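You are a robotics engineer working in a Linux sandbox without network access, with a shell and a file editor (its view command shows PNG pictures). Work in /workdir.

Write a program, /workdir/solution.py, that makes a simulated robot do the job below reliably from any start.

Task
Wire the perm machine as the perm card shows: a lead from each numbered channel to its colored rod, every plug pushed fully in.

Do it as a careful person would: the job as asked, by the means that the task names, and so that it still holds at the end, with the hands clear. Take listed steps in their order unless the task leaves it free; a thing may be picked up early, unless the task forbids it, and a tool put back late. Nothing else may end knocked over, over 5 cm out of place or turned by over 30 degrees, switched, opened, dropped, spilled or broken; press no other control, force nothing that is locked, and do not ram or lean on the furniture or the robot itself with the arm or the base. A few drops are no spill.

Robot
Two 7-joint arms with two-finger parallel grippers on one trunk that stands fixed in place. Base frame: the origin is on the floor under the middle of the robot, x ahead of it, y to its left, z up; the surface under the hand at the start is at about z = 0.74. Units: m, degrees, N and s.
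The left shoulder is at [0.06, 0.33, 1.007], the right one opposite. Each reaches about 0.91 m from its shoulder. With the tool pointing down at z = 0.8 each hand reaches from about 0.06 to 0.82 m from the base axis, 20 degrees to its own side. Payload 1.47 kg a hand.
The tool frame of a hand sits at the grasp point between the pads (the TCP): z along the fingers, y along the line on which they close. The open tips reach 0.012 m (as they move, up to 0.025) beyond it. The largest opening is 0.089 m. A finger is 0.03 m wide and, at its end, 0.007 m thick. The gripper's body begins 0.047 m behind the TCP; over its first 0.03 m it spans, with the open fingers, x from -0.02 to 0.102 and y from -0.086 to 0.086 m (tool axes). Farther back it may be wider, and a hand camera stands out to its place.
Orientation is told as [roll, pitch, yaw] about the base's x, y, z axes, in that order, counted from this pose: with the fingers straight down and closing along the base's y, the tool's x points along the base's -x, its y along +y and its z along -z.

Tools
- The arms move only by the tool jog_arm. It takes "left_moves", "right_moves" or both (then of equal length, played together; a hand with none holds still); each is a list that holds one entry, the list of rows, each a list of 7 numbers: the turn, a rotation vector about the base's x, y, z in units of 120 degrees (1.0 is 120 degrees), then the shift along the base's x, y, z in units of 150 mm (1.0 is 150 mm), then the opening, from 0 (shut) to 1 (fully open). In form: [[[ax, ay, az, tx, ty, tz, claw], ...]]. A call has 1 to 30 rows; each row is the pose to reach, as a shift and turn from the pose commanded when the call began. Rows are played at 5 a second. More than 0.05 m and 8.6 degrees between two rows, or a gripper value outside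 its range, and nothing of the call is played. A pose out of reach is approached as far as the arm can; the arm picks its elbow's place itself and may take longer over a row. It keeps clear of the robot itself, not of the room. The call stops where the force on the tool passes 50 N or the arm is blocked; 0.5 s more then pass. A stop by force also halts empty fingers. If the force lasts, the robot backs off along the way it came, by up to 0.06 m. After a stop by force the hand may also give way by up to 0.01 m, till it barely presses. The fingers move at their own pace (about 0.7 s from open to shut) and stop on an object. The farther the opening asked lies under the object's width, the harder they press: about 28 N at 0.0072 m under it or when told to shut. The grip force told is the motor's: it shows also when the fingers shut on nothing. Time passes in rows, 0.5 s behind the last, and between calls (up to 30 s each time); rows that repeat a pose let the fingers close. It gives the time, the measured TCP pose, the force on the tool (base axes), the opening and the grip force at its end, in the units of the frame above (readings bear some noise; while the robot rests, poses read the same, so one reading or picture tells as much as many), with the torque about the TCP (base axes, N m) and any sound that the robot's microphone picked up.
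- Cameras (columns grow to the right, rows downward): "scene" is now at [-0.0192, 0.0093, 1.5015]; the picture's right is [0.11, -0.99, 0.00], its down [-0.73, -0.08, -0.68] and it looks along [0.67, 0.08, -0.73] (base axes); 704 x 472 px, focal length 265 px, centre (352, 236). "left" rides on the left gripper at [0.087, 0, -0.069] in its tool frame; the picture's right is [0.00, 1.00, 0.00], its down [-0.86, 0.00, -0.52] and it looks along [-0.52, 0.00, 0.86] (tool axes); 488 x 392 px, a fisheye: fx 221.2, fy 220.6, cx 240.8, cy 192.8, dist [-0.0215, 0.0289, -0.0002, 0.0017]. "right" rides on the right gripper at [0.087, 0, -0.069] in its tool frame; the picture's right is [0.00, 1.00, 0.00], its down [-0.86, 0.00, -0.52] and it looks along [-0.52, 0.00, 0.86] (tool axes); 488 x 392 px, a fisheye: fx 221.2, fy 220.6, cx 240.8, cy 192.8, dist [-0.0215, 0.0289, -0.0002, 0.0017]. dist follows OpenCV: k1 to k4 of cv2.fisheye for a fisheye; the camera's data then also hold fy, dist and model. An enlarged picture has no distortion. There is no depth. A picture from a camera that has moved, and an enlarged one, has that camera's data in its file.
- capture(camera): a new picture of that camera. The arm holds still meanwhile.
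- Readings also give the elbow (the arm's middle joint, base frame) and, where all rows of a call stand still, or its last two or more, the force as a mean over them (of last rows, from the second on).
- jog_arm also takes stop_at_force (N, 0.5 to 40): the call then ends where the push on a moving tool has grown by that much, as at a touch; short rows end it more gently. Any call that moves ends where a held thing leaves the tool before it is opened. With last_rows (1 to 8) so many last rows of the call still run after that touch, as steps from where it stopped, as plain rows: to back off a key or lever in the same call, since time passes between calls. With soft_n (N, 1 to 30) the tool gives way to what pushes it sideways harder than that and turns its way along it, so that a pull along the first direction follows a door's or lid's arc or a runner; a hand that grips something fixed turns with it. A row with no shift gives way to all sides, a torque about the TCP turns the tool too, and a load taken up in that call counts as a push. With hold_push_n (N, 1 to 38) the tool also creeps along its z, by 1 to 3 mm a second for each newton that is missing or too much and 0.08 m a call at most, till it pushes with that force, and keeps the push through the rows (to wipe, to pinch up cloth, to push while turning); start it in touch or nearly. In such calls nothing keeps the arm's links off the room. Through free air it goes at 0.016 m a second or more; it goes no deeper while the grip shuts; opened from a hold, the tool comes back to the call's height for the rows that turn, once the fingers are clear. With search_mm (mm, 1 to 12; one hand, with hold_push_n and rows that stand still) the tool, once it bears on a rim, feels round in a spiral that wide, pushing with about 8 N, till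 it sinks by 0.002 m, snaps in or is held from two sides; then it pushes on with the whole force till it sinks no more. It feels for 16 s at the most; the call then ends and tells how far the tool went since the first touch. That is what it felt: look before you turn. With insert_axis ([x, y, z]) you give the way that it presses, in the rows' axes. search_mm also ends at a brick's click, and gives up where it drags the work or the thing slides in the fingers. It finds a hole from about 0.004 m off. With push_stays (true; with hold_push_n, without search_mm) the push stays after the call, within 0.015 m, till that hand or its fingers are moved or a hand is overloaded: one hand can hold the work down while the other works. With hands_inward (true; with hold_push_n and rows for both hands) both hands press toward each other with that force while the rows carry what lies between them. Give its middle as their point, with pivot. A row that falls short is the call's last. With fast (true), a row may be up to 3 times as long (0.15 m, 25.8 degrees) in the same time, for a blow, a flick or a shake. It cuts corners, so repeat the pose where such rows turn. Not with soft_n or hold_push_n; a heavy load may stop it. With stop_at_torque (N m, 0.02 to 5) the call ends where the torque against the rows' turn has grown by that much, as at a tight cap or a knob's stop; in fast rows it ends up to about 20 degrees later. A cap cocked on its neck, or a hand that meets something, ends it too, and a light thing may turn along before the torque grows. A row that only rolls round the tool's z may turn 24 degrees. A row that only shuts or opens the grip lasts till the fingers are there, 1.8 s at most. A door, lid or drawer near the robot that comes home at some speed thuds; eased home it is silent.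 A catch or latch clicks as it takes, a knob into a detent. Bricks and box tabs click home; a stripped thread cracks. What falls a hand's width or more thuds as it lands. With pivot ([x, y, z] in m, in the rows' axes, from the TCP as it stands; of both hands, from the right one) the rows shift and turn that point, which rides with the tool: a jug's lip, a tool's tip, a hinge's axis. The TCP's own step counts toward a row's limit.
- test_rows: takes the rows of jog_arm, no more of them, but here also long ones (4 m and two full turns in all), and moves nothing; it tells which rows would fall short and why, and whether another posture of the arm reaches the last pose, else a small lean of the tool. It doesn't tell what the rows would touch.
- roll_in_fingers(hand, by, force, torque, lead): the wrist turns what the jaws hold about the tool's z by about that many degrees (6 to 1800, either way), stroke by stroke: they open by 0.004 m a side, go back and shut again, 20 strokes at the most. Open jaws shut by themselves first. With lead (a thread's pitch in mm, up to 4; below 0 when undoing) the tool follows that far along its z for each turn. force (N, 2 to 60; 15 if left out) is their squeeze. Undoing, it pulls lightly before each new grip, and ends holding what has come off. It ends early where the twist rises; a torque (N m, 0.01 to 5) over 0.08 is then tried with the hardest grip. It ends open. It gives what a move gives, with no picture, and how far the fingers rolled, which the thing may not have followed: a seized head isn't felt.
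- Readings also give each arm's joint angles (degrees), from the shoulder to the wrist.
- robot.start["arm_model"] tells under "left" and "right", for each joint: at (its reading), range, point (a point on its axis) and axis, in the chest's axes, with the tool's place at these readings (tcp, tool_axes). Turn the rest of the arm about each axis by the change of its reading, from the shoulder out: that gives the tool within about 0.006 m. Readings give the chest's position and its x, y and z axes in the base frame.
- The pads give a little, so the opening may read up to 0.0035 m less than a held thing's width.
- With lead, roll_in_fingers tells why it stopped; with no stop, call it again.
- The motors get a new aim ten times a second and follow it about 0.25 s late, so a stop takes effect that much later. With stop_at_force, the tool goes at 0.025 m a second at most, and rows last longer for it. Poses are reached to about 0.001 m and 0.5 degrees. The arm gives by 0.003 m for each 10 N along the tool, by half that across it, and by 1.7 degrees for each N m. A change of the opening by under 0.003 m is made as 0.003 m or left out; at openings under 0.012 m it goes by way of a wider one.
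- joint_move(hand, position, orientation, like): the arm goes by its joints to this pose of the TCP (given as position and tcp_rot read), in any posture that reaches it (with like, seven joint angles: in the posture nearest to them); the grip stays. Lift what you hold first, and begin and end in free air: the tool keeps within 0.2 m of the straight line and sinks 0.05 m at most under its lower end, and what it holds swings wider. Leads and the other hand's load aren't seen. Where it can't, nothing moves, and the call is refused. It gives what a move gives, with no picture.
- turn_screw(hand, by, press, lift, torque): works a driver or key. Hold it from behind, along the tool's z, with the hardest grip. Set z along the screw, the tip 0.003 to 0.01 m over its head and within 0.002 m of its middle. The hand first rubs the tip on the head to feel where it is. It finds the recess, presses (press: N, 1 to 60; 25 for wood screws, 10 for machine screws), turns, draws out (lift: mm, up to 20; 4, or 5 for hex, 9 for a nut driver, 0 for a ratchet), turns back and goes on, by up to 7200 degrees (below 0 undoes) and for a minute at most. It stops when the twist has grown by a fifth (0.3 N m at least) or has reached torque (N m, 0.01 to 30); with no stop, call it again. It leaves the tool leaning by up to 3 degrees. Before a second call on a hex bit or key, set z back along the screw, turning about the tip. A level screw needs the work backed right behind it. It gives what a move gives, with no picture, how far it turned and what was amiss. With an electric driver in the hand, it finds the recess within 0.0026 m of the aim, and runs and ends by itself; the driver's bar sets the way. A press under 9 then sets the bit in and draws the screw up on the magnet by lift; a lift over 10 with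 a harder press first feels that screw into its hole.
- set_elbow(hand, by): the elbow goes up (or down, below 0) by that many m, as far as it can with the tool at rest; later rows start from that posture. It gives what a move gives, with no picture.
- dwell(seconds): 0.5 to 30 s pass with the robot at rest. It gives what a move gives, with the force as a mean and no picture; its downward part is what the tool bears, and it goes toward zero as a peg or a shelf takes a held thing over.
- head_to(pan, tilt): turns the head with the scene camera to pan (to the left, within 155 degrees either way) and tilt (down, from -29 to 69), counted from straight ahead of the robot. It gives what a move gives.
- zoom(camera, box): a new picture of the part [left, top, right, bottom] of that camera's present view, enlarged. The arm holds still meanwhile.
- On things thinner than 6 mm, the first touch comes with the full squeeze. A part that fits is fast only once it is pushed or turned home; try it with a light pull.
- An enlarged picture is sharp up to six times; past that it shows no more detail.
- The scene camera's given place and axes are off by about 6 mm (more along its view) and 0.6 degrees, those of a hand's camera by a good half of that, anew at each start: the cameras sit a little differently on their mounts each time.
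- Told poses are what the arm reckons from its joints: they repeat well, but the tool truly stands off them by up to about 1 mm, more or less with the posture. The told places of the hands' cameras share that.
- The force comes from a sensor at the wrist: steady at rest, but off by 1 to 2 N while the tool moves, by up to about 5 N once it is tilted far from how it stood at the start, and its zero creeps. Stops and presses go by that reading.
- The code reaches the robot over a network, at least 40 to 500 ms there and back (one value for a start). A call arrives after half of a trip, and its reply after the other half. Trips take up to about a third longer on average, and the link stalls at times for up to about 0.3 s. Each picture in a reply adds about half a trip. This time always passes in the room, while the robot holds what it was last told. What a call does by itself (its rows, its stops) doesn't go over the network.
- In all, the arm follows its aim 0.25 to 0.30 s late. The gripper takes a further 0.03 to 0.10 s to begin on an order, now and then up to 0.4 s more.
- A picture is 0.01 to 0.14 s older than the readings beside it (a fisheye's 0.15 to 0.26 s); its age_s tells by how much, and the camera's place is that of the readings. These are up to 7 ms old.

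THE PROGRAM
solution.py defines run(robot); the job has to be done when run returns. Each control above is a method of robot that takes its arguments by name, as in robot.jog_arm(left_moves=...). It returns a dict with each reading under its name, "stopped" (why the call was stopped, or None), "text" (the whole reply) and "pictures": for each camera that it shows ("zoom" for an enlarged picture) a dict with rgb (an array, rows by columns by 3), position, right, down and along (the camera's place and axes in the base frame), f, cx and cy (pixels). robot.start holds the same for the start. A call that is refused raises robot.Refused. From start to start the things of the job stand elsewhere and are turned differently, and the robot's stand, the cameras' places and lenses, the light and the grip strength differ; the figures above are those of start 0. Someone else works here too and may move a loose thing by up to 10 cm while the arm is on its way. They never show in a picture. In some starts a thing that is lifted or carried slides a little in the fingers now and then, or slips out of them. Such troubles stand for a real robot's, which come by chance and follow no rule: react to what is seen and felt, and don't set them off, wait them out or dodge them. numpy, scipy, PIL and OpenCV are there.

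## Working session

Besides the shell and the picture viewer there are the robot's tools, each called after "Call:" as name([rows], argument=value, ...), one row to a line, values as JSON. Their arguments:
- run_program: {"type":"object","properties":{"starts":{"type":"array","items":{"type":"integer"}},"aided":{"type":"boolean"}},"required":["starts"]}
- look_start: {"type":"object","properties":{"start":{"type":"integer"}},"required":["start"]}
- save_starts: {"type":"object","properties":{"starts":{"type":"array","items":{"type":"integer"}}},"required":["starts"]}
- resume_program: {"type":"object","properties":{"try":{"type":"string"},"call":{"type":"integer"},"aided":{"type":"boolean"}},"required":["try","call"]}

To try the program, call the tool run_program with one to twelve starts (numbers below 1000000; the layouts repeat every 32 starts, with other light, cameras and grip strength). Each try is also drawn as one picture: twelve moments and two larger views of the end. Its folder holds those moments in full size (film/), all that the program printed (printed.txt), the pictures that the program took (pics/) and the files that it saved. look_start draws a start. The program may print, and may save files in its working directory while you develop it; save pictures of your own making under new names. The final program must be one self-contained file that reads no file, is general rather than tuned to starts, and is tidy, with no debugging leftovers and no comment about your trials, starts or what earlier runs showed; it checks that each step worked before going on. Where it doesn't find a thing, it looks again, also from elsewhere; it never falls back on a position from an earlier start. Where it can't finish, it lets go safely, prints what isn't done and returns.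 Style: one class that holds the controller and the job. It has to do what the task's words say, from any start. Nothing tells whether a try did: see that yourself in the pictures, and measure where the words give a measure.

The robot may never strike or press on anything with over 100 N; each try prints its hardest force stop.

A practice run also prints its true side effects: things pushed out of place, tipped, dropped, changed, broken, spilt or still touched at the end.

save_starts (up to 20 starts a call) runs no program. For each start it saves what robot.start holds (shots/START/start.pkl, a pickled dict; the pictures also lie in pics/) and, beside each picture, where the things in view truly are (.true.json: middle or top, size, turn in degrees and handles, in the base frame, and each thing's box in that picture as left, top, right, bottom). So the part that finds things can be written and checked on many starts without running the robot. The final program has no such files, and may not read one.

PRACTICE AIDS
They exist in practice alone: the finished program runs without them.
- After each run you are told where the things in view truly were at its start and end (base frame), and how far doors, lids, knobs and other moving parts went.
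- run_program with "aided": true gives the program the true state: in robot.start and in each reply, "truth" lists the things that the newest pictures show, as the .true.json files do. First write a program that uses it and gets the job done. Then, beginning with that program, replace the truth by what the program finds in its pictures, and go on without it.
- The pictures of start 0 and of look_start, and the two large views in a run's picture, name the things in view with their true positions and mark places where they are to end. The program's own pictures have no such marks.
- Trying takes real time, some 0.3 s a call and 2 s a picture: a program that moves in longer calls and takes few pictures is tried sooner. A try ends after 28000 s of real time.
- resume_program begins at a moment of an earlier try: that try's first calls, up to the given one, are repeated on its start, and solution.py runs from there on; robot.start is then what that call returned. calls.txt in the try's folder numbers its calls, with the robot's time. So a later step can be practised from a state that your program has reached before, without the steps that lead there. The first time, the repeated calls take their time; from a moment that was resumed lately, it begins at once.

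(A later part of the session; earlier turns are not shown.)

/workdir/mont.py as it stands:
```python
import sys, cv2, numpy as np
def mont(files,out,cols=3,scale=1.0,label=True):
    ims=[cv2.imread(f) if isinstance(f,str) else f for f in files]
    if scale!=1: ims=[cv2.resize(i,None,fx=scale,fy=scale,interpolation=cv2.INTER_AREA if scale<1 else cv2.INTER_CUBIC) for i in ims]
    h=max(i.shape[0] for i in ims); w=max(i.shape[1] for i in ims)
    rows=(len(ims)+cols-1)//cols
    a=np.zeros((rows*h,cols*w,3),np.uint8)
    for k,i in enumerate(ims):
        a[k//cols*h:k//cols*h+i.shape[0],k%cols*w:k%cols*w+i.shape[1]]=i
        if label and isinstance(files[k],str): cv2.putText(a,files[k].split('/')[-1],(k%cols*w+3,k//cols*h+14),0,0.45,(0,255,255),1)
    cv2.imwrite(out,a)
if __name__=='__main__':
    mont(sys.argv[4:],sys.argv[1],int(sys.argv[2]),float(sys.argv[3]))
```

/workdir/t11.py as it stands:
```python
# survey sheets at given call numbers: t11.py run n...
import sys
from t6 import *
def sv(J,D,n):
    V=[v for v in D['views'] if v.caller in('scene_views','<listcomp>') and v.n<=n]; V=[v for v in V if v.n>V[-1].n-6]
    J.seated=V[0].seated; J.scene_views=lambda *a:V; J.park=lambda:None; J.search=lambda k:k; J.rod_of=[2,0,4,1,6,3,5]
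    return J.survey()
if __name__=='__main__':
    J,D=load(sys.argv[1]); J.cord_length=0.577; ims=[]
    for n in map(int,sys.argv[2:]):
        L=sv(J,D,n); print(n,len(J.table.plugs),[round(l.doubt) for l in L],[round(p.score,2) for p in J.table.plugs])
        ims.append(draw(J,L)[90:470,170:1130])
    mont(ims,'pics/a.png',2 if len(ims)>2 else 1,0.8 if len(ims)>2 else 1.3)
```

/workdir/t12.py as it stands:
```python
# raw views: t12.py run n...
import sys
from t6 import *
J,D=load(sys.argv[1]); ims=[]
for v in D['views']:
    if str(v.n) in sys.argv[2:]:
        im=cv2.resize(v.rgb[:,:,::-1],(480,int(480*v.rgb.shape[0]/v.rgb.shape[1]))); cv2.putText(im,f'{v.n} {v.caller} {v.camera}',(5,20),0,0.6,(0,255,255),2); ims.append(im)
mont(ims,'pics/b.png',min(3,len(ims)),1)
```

View /workdir/pics/c.png

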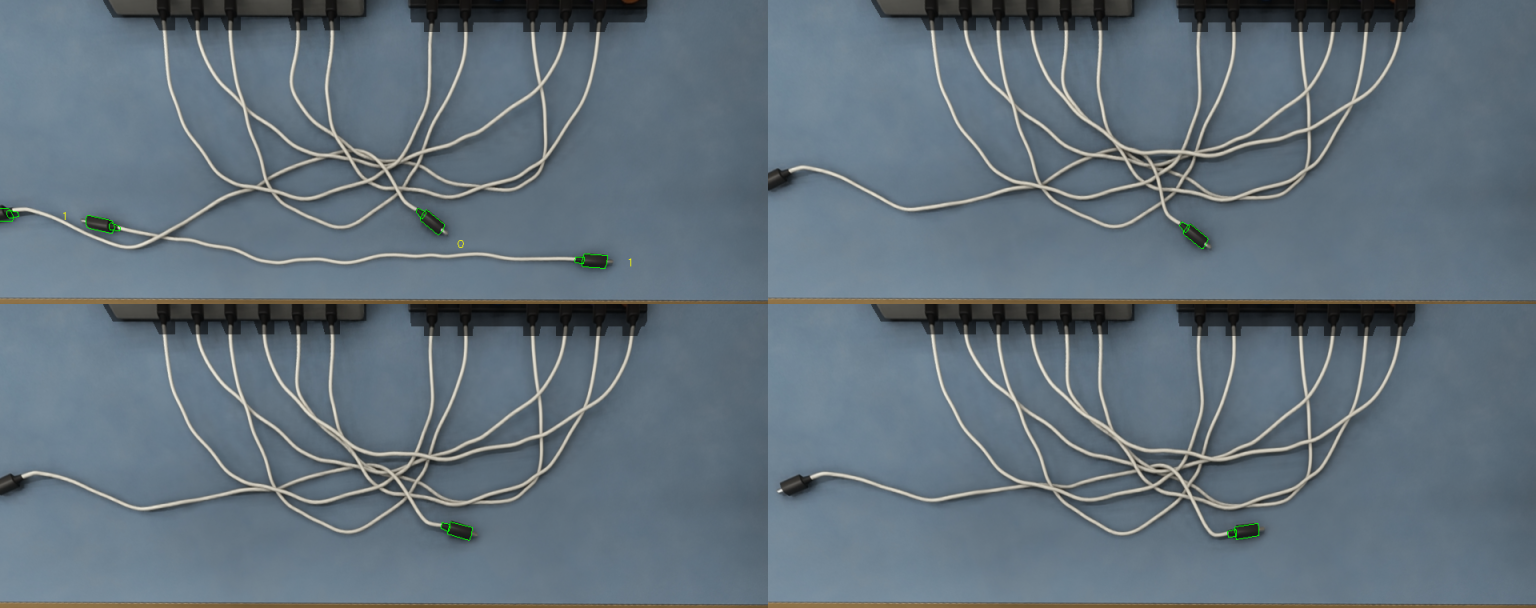

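View /workdir/pics/a.png

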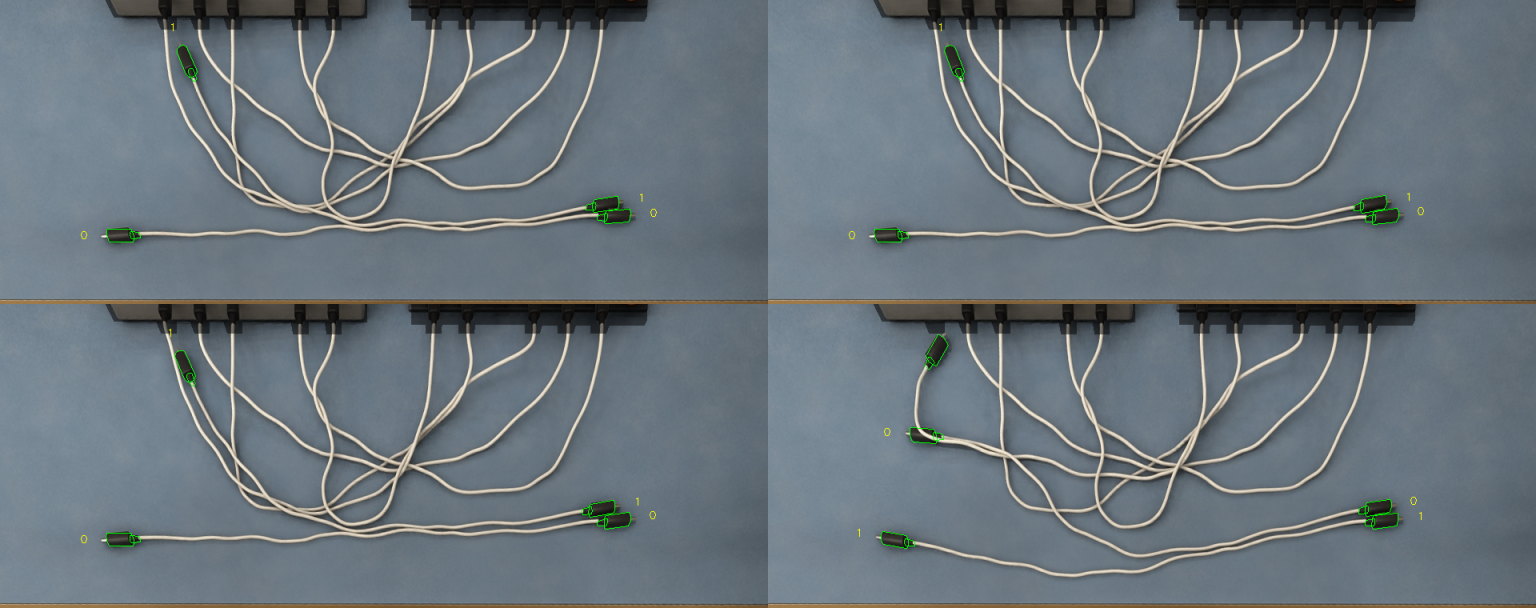

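View /workdir/pics/e.png

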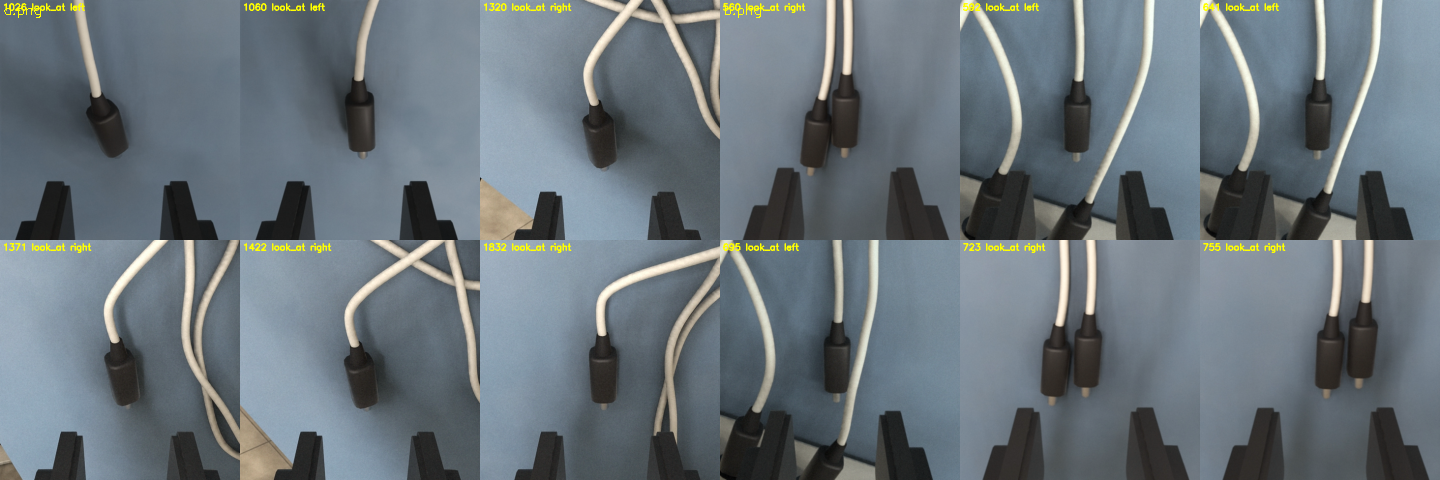

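```bash
cd /workdir && python3 t11.py runs/029_start1 273 >/dev/null; cp pics/a.png pics/c.png; python3 t11.py runs/029_start7 201 220 >/dev/null; python3 mont.py pics/f.png 2 0.6 pics/c.png pics/a.png; python3 t12.py runs/029_start1 276 338 344 371 377 380 386 398 416; cp pics/b.png pics/d.png; python3 t12.py runs/029_start7 204 223;cp pics/b.png pics/c.png; python3 t12.py runs/029_start5 299 356 372 381 462 468; python3 mont.py pics/e.png 3 0.4 pics/d.png pics/c.png pics/b.png; sed -n '/^== 368/,/^== 493/p' runs/029_start1/log.txt | sed 's/\[-\?[0-9.]*, .*\]$//' | cut -c1-180;  sed -n '/^== 369/,/^== 484/p' runs/029_start5/log.txt | sed 's/\[-\?[0-9.]*, .*\]$//' | cut -c1-180
```

```text
== 368 t571.5 survey 8 0.578 [11, 11, 8, 27] {'left': {2, 3, 5}, 'right': {1, 3, 4}}
368-371 t586.4 look_at [left {place=(0.3424,0.2074,0.7470) score=0.6829 heading=111.4}] -> [img {place=(0.3426,0.2076,0.7470) score=0.8103 heading=115.2}]
371-371 t586.4 plan_grasp  -> {cost=8 firm=True opening=0.021 turn=0}
372-373 t592.6 touch_down [left [(0.3470,0.1982,0.7695) R]] -> -0.0004
375-377 t597.1 gauge [left] -> 0.0002 w 0.0148
368-377 t597.1 take [left {place=(0.3424,0.2074,0.7470) score=0.6829 heading=111.4}] -> True w 0.0148
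377-380 t601.6 look_at [right {place=(0.4451,-0.3274,0.7470) score=0.7799 heading=-76.96}] -> [img {place=(0.4472,-0.3280,0.7470) score=0.8058 heading=-78.19}]
380-380 t601.6 plan_grasp  -> {cost=0 firm=True opening=0.021 turn=0}
381-382 t607.7 touch_down [right [(0.4451,-0.3177,0.7655) R]] -> -0.0002
384-386 t612.3 gauge [right] -> -0.002 w 0.0148
377-386 t612.3 take [right {place=(0.4451,-0.3274,0.7470) score=0.7799 heading=-76.96}] -> True w 0.0148
386-394 t625.1 tug [[left right]] -> True
395-397 t630.8 gauge [right] -> 0.0002 w 0.0148
398-400 t634.4 gauge [left] -> 3.123e-17 w 0.0152
   ** 408 ['heard: snap']
   push left -1.3/0 0.7/0 2.2/2 3.8/5 5.1/8 6.3/10 9.4/9S 10.5/15 10.5/20 off [-0.4 -0.4] w 0.0152 
401-410 t646.4 push_in_grip [left [(0.5754,0.1853,0.8021) R]] -> home
412-415 t652.3 standing_out [left 6] -> -0.0006
397-415 t652.3 plug_in [left 6] -> None
416-418 t656.0 gauge [right] -> 0.0002 w 0.0148
   push right -1.6/-0 0.5/-0 2.5/-0 4.8/-0 6.1/1 off [-0.  -0.4] w 0.0148 
419-424 t663.7 push_in_grip [right [(0.5731,-0.1350,0.7984) R]] -> missed
   push right -1.4/-0 0.4/-0 2.7/-0 4.8/-0 4.9/4 4.9/8 5.3/12 off [0.8 0. ] w 0.0148 
427-434 t676.0 push_in_grip [right [(0.5731,-0.1350,0.7954) R]] -> missed
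   push right -0.4/0 1.4/0 3.5/0 5.0/1 6.8/1 off [-0.3 -1.5] w 0.0144 
437-442 t686.8 push_in_grip [right [(0.5731,-0.1350,0.8014) R]] -> missed
   push right -0.9/-0 1.4/0 3.3/0 5.3/0 5.4/4 5.4/11 off [-0.6 -0.2] w 0.014 
445-451 t697.7 push_in_grip [right [(0.5731,-0.1320,0.7984) R]] -> missed
   push right -1.0/0 1.1/-0 3.2/0 5.1/0 5.6/3 7.7/5 7.9/11 8.8/16 9.0/20 10.0/23 11.1/27 11.2/30 11.3/32 11.5/34 off [2.4 0.5] w 0.0137 
454-468 t718.4 push_in_grip [right [(0.5731,-0.1380,0.7984) R]] -> started
   ** 475 ['heard: snap']
   push right -8.8/4 -8.5/9 -5.9/10S -4.8/15 -4.7/19 -4.5/23 off [ 0.2 -0.5] w 0.0068 
470-480 t734.3 push_from_behind [right 5] -> None
480-483 t737.2 standing_out [right 5] -> -0.0004
415-483 t737.2 plug_in [right 5] -> None
368-483 t737.2 wire [{plugs={{place=(0.3424,0.2074,0.7470) score=0.6829 heading=111.4} {place=(0.4451,-0.3274,0.7470) score=0.7799 heading=-76.96}} doubt=10.77} {6 5}] -> None
== 493 t744.5 survey 6 0.578 [7, 22, 9] {'left': {2, 3, 5, 6}, 'right': {1, 3, 4, 5}}
== 369 t563.3 survey 8 0.578 [18, 108, 8, 9] {'left': {2, 3, 5}, 'right': {1, 3, 4}}
369-372 t577.5 look_at [right {place=(0.4056,0.0320,0.7470) score=0.7798 heading=-110.6}] -> [img {place=(0.4059,0.0303,0.7470) score=0.8234 heading=-108.9}]
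372-372 t577.5 plan_grasp  -> {cost=8 firm=True opening=0.021 turn=0}
373-374 t584.1 touch_down [right [(0.4083,0.0373,0.7695) R]] -> -0.0004
376-378 t589.2 gauge [right] -> -0.0004 w 0.0136
369-378 t589.2 take [right {place=(0.4056,0.0320,0.7470) score=0.7798 heading=-110.6}] -> True w 0.0136
378-381 t593.8 look_at [left {place=(0.4138,0.5695,0.7470) score=0.859 heading=60.32}] -> [img {place=(0.4143,0.5698,0.7470) score=0.837 heading=58.05}]
381-381 t593.8 plan_grasp  -> {cost=0 firm=True opening=0.021 turn=0}
382-383 t600.7 touch_down [left [(0.4087,0.5609,0.7655) R]] -> -0.0001
385-387 t605.0 gauge [left] -> 0.001 w 0.0136
378-387 t605.0 take [left {place=(0.4138,0.5695,0.7470) score=0.859 heading=60.32}] -> True w 0.0136
   force 394 ['tug', 'wire'] {'left': [-0.1, -2.4, 0.0], 'right': [0.2, 2.4, -0.5]}
387-395 t617.3 tug [[left right]] -> True
396-398 t622.4 gauge [right] -> -0.0002 w 0.0136
399-401 t625.9 gauge [left] -> 3.123e-17 w 0.0136
   ** 409 ['heard: snap']
   push left -0.5/-0 0.7/3 2.3/6 3.5/10 3.8/11 4.6/16 8.8/14S 9.1/17 9.3/25 off [-0.5 -0.7] w 0.0133 
402-411 t637.5 push_in_grip [left [(0.5766,0.1855,0.7985) R]] -> home
413-416 t643.3 standing_out [left 6] -> -0.0002
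398-416 t643.3 plug_in [left 6] -> None
417-419 t646.9 gauge [right] -> 3.123e-17 w 0.0136
   push right -1.2/0 0.8/-0 2.9/-0 3.6/4 6.5/6 7.8/9 8.7/11 10.6/13 off [-0.1  0.2] w 0.0136 
420-428 t657.4 push_in_grip [right [(0.5771,-0.1350,0.8020) R]] -> started
   ** 429 ['heard: snap']
   !!STOP 444 stopped in row 1 (right hand): the arm was blocked; the commanded pose is now the measured one
   push right -9.2/5 -8.6/10 -8.0/12 -8.0/19 -8.0/24 -7.9/31 -7.5/34 -5.8/34 -4.3/34 -2.9/34 -2.3/33 -1.3/2 off [-0.2 -1.5] w 0.0075 
430-446 t679.4 push_from_behind [right 5] -> None
446-449 t682.2 standing_out [right 5] -> -0.0006
416-449 t682.2 plug_in [right 5] -> None
369-449 t682.2 wire [{plugs={{place=(0.4138,0.5695,0.7470) score=0.859 heading=60.32} {place=(0.4056,0.0320,0.7470) score=0.7798 heading=-110.6}} doubt=17.57} {6 5}] -> None
== 459 t689.5 survey 6 0.578 [108, 8, 13] {'left': {2, 3, 5, 6}, 'right': {1, 3, 4, 5}}
459-462 t702.9 look_at [right {place=(0.4335,-0.1097,0.7470) score=0.8443 heading=-80.18}] -> [img {place=(0.4347,-0.1105,0.7470) score=0.9136 heading=-81.64}]
462-462 t702.9 plan_grasp  -> {cost=8 firm=True opening=0.021 turn=0}
463-464 t708.9 touch_down [right [(0.4332,-0.1001,0.7695) R]] -> -0.0005
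466-468 t714.0 gauge [right] -> 0.0036 w 0.0136
459-468 t714.0 take [right {place=(0.4335,-0.1097,0.7470) score=0.8443 heading=-80.18}] -> False w 0.0136
459-468 t714.0 wire [{plugs={{place=(0.4261,0.5102,0.7470) score=0.8141 heading=87.96} {place=(0.4335,-0.1097,0.7470) score=0.8443 heading=-80.18}} doubt=108.2} {1 0}] SETBACK a pl
PRINT Setback: a plug lay awkwardly and has to be laid down afresh
470-471 t722.1 touch_down [right [(0.3563,-0.0545,0.7690) R]] -> 0
468-473 t725.2 lay_down [right] -> (0.3550,-0.0652,0.7470)
== 484 t732.2 survey 6 0.578 [10, 7, 24] {'left': {2, 3, 5, 6}, 'right': {1, 3, 4, 5}}
```

View /workdir/pics/f.png

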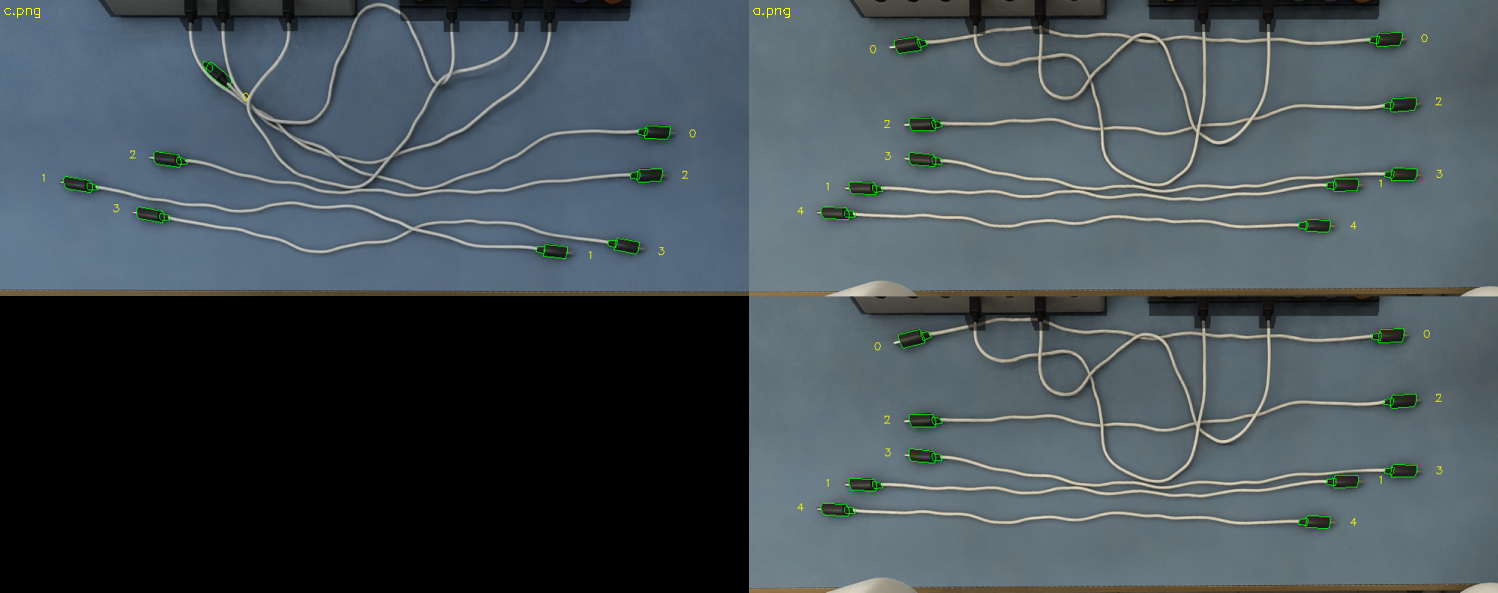

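View /workdir/pics/e.png

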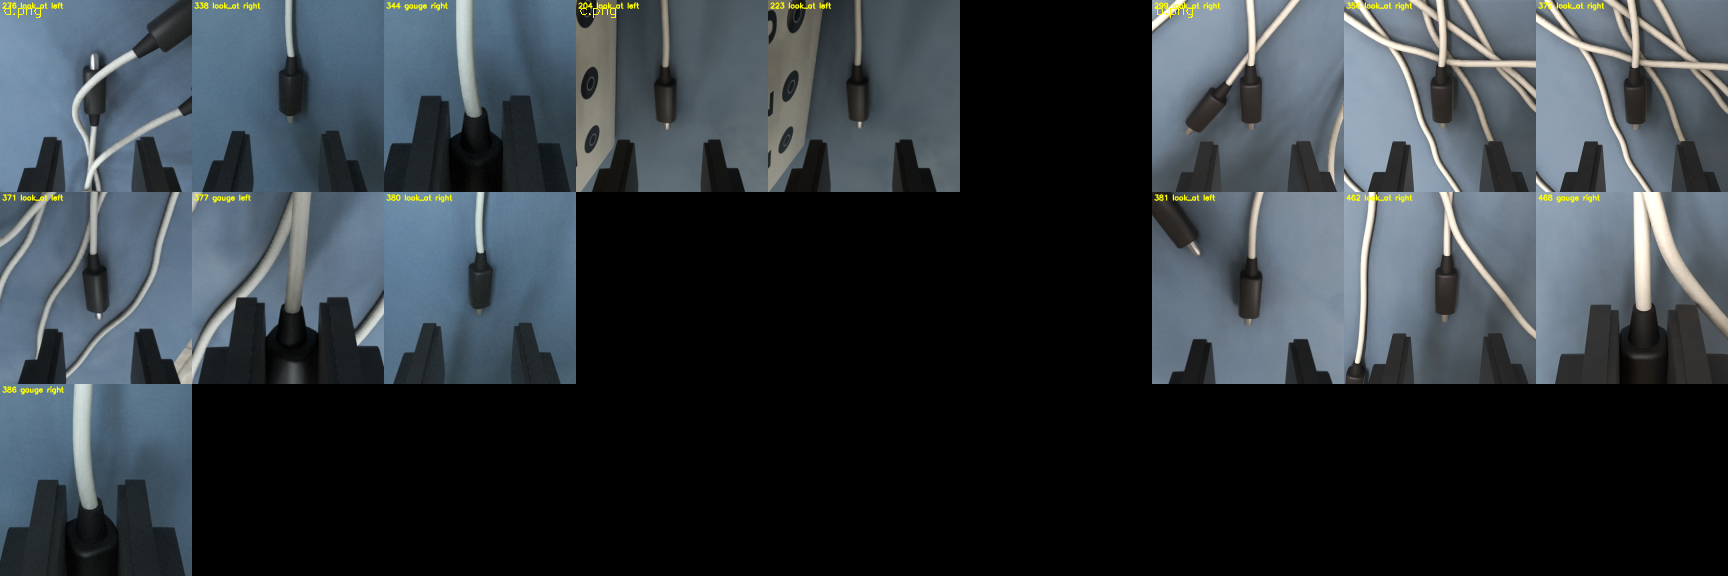

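```bash
cd /workdir && cp -r src src_ctx4
for s in 4 5 6 7; do grep -B3 -A3 "turn=-\?90" runs/029_start$s/log.txt | grep "look_at\|touch_down" | cut -c1-200; done
```

```text
51-54 t65.4 look_at [right {place=(0.6371,-0.1620,0.7470) score=0.7941 heading=-84.57}] -> [img {place=(0.6389,-0.1629,0.7470) score=0.8414 heading=-85.45}]
57-58 t76.5 touch_down [right [(0.6339,-0.1629,0.7745) R]] -> -0.0001
305-308 t397.1 look_at [left {place=(0.6255,0.3787,0.7470) score=0.7688 heading=91.92}] -> [img {place=(0.6260,0.3803,0.7470) score=0.8673 heading=94.12}]
311-312 t407.1 touch_down [left [(0.6179,0.3803,0.7737) R]] -> 0.0003329
51-54 t74.8 look_at [left {place=(0.5776,0.3335,0.7470) score=0.7618 heading=88.43}] -> [img {place=(0.5786,0.3333,0.7470) score=0.8628 heading=90.78}]
57-58 t85.5 touch_down [left [(0.5706,0.3333,0.7737) R]] -> -0.0003391
89-92 t113.5 look_at [left {place=(0.6793,0.2360,0.7470) score=0.71 heading=95.34}] -> [img {place=(0.6824,0.2352,0.7470) score=0.8084 heading=98.5}]
95-96 t123.6 touch_down [left [(0.6743,0.2352,0.7737) R]] -> -0.0001863
108-111 t143.3 look_at [left {place=(0.6825,0.2354,0.7470) score=0.7265 heading=92.06}] -> [img {place=(0.6851,0.2350,0.7470) score=0.7996 heading=96.35}]
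114-115 t152.9 touch_down [left [(0.6745,0.2350,0.7727) R]] -> 0.0001147
307-310 t384.3 look_at [left {place=(0.6900,0.3606,0.7470) score=0.7972 heading=80.27}] -> [img {place=(0.6927,0.3604,0.7470) score=0.8471 heading=82.54}]
313-314 t394.3 touch_down [left [(0.6821,0.3605,0.7727) R]] -> -8.659e-05
201-204 t260.7 look_at [left {place=(0.5208,0.3520,0.7470) score=0.7652 heading=97.72}] -> [img {place=(0.5246,0.3526,0.7470) score=0.8535 heading=97.72}]
207-208 t272.3 touch_down [left [(0.5166,0.3526,0.7737) R]] -> -0.0007363
220-223 t293.9 look_at [left {place=(0.5240,0.3471,0.7470) score=0.7333 heading=103}] -> [img {place=(0.5277,0.3474,0.7470) score=0.8395 heading=103.5}]
226-227 t307.3 touch_down [left [(0.5196,0.3474,0.7737) R]] -> -0.0004452
```

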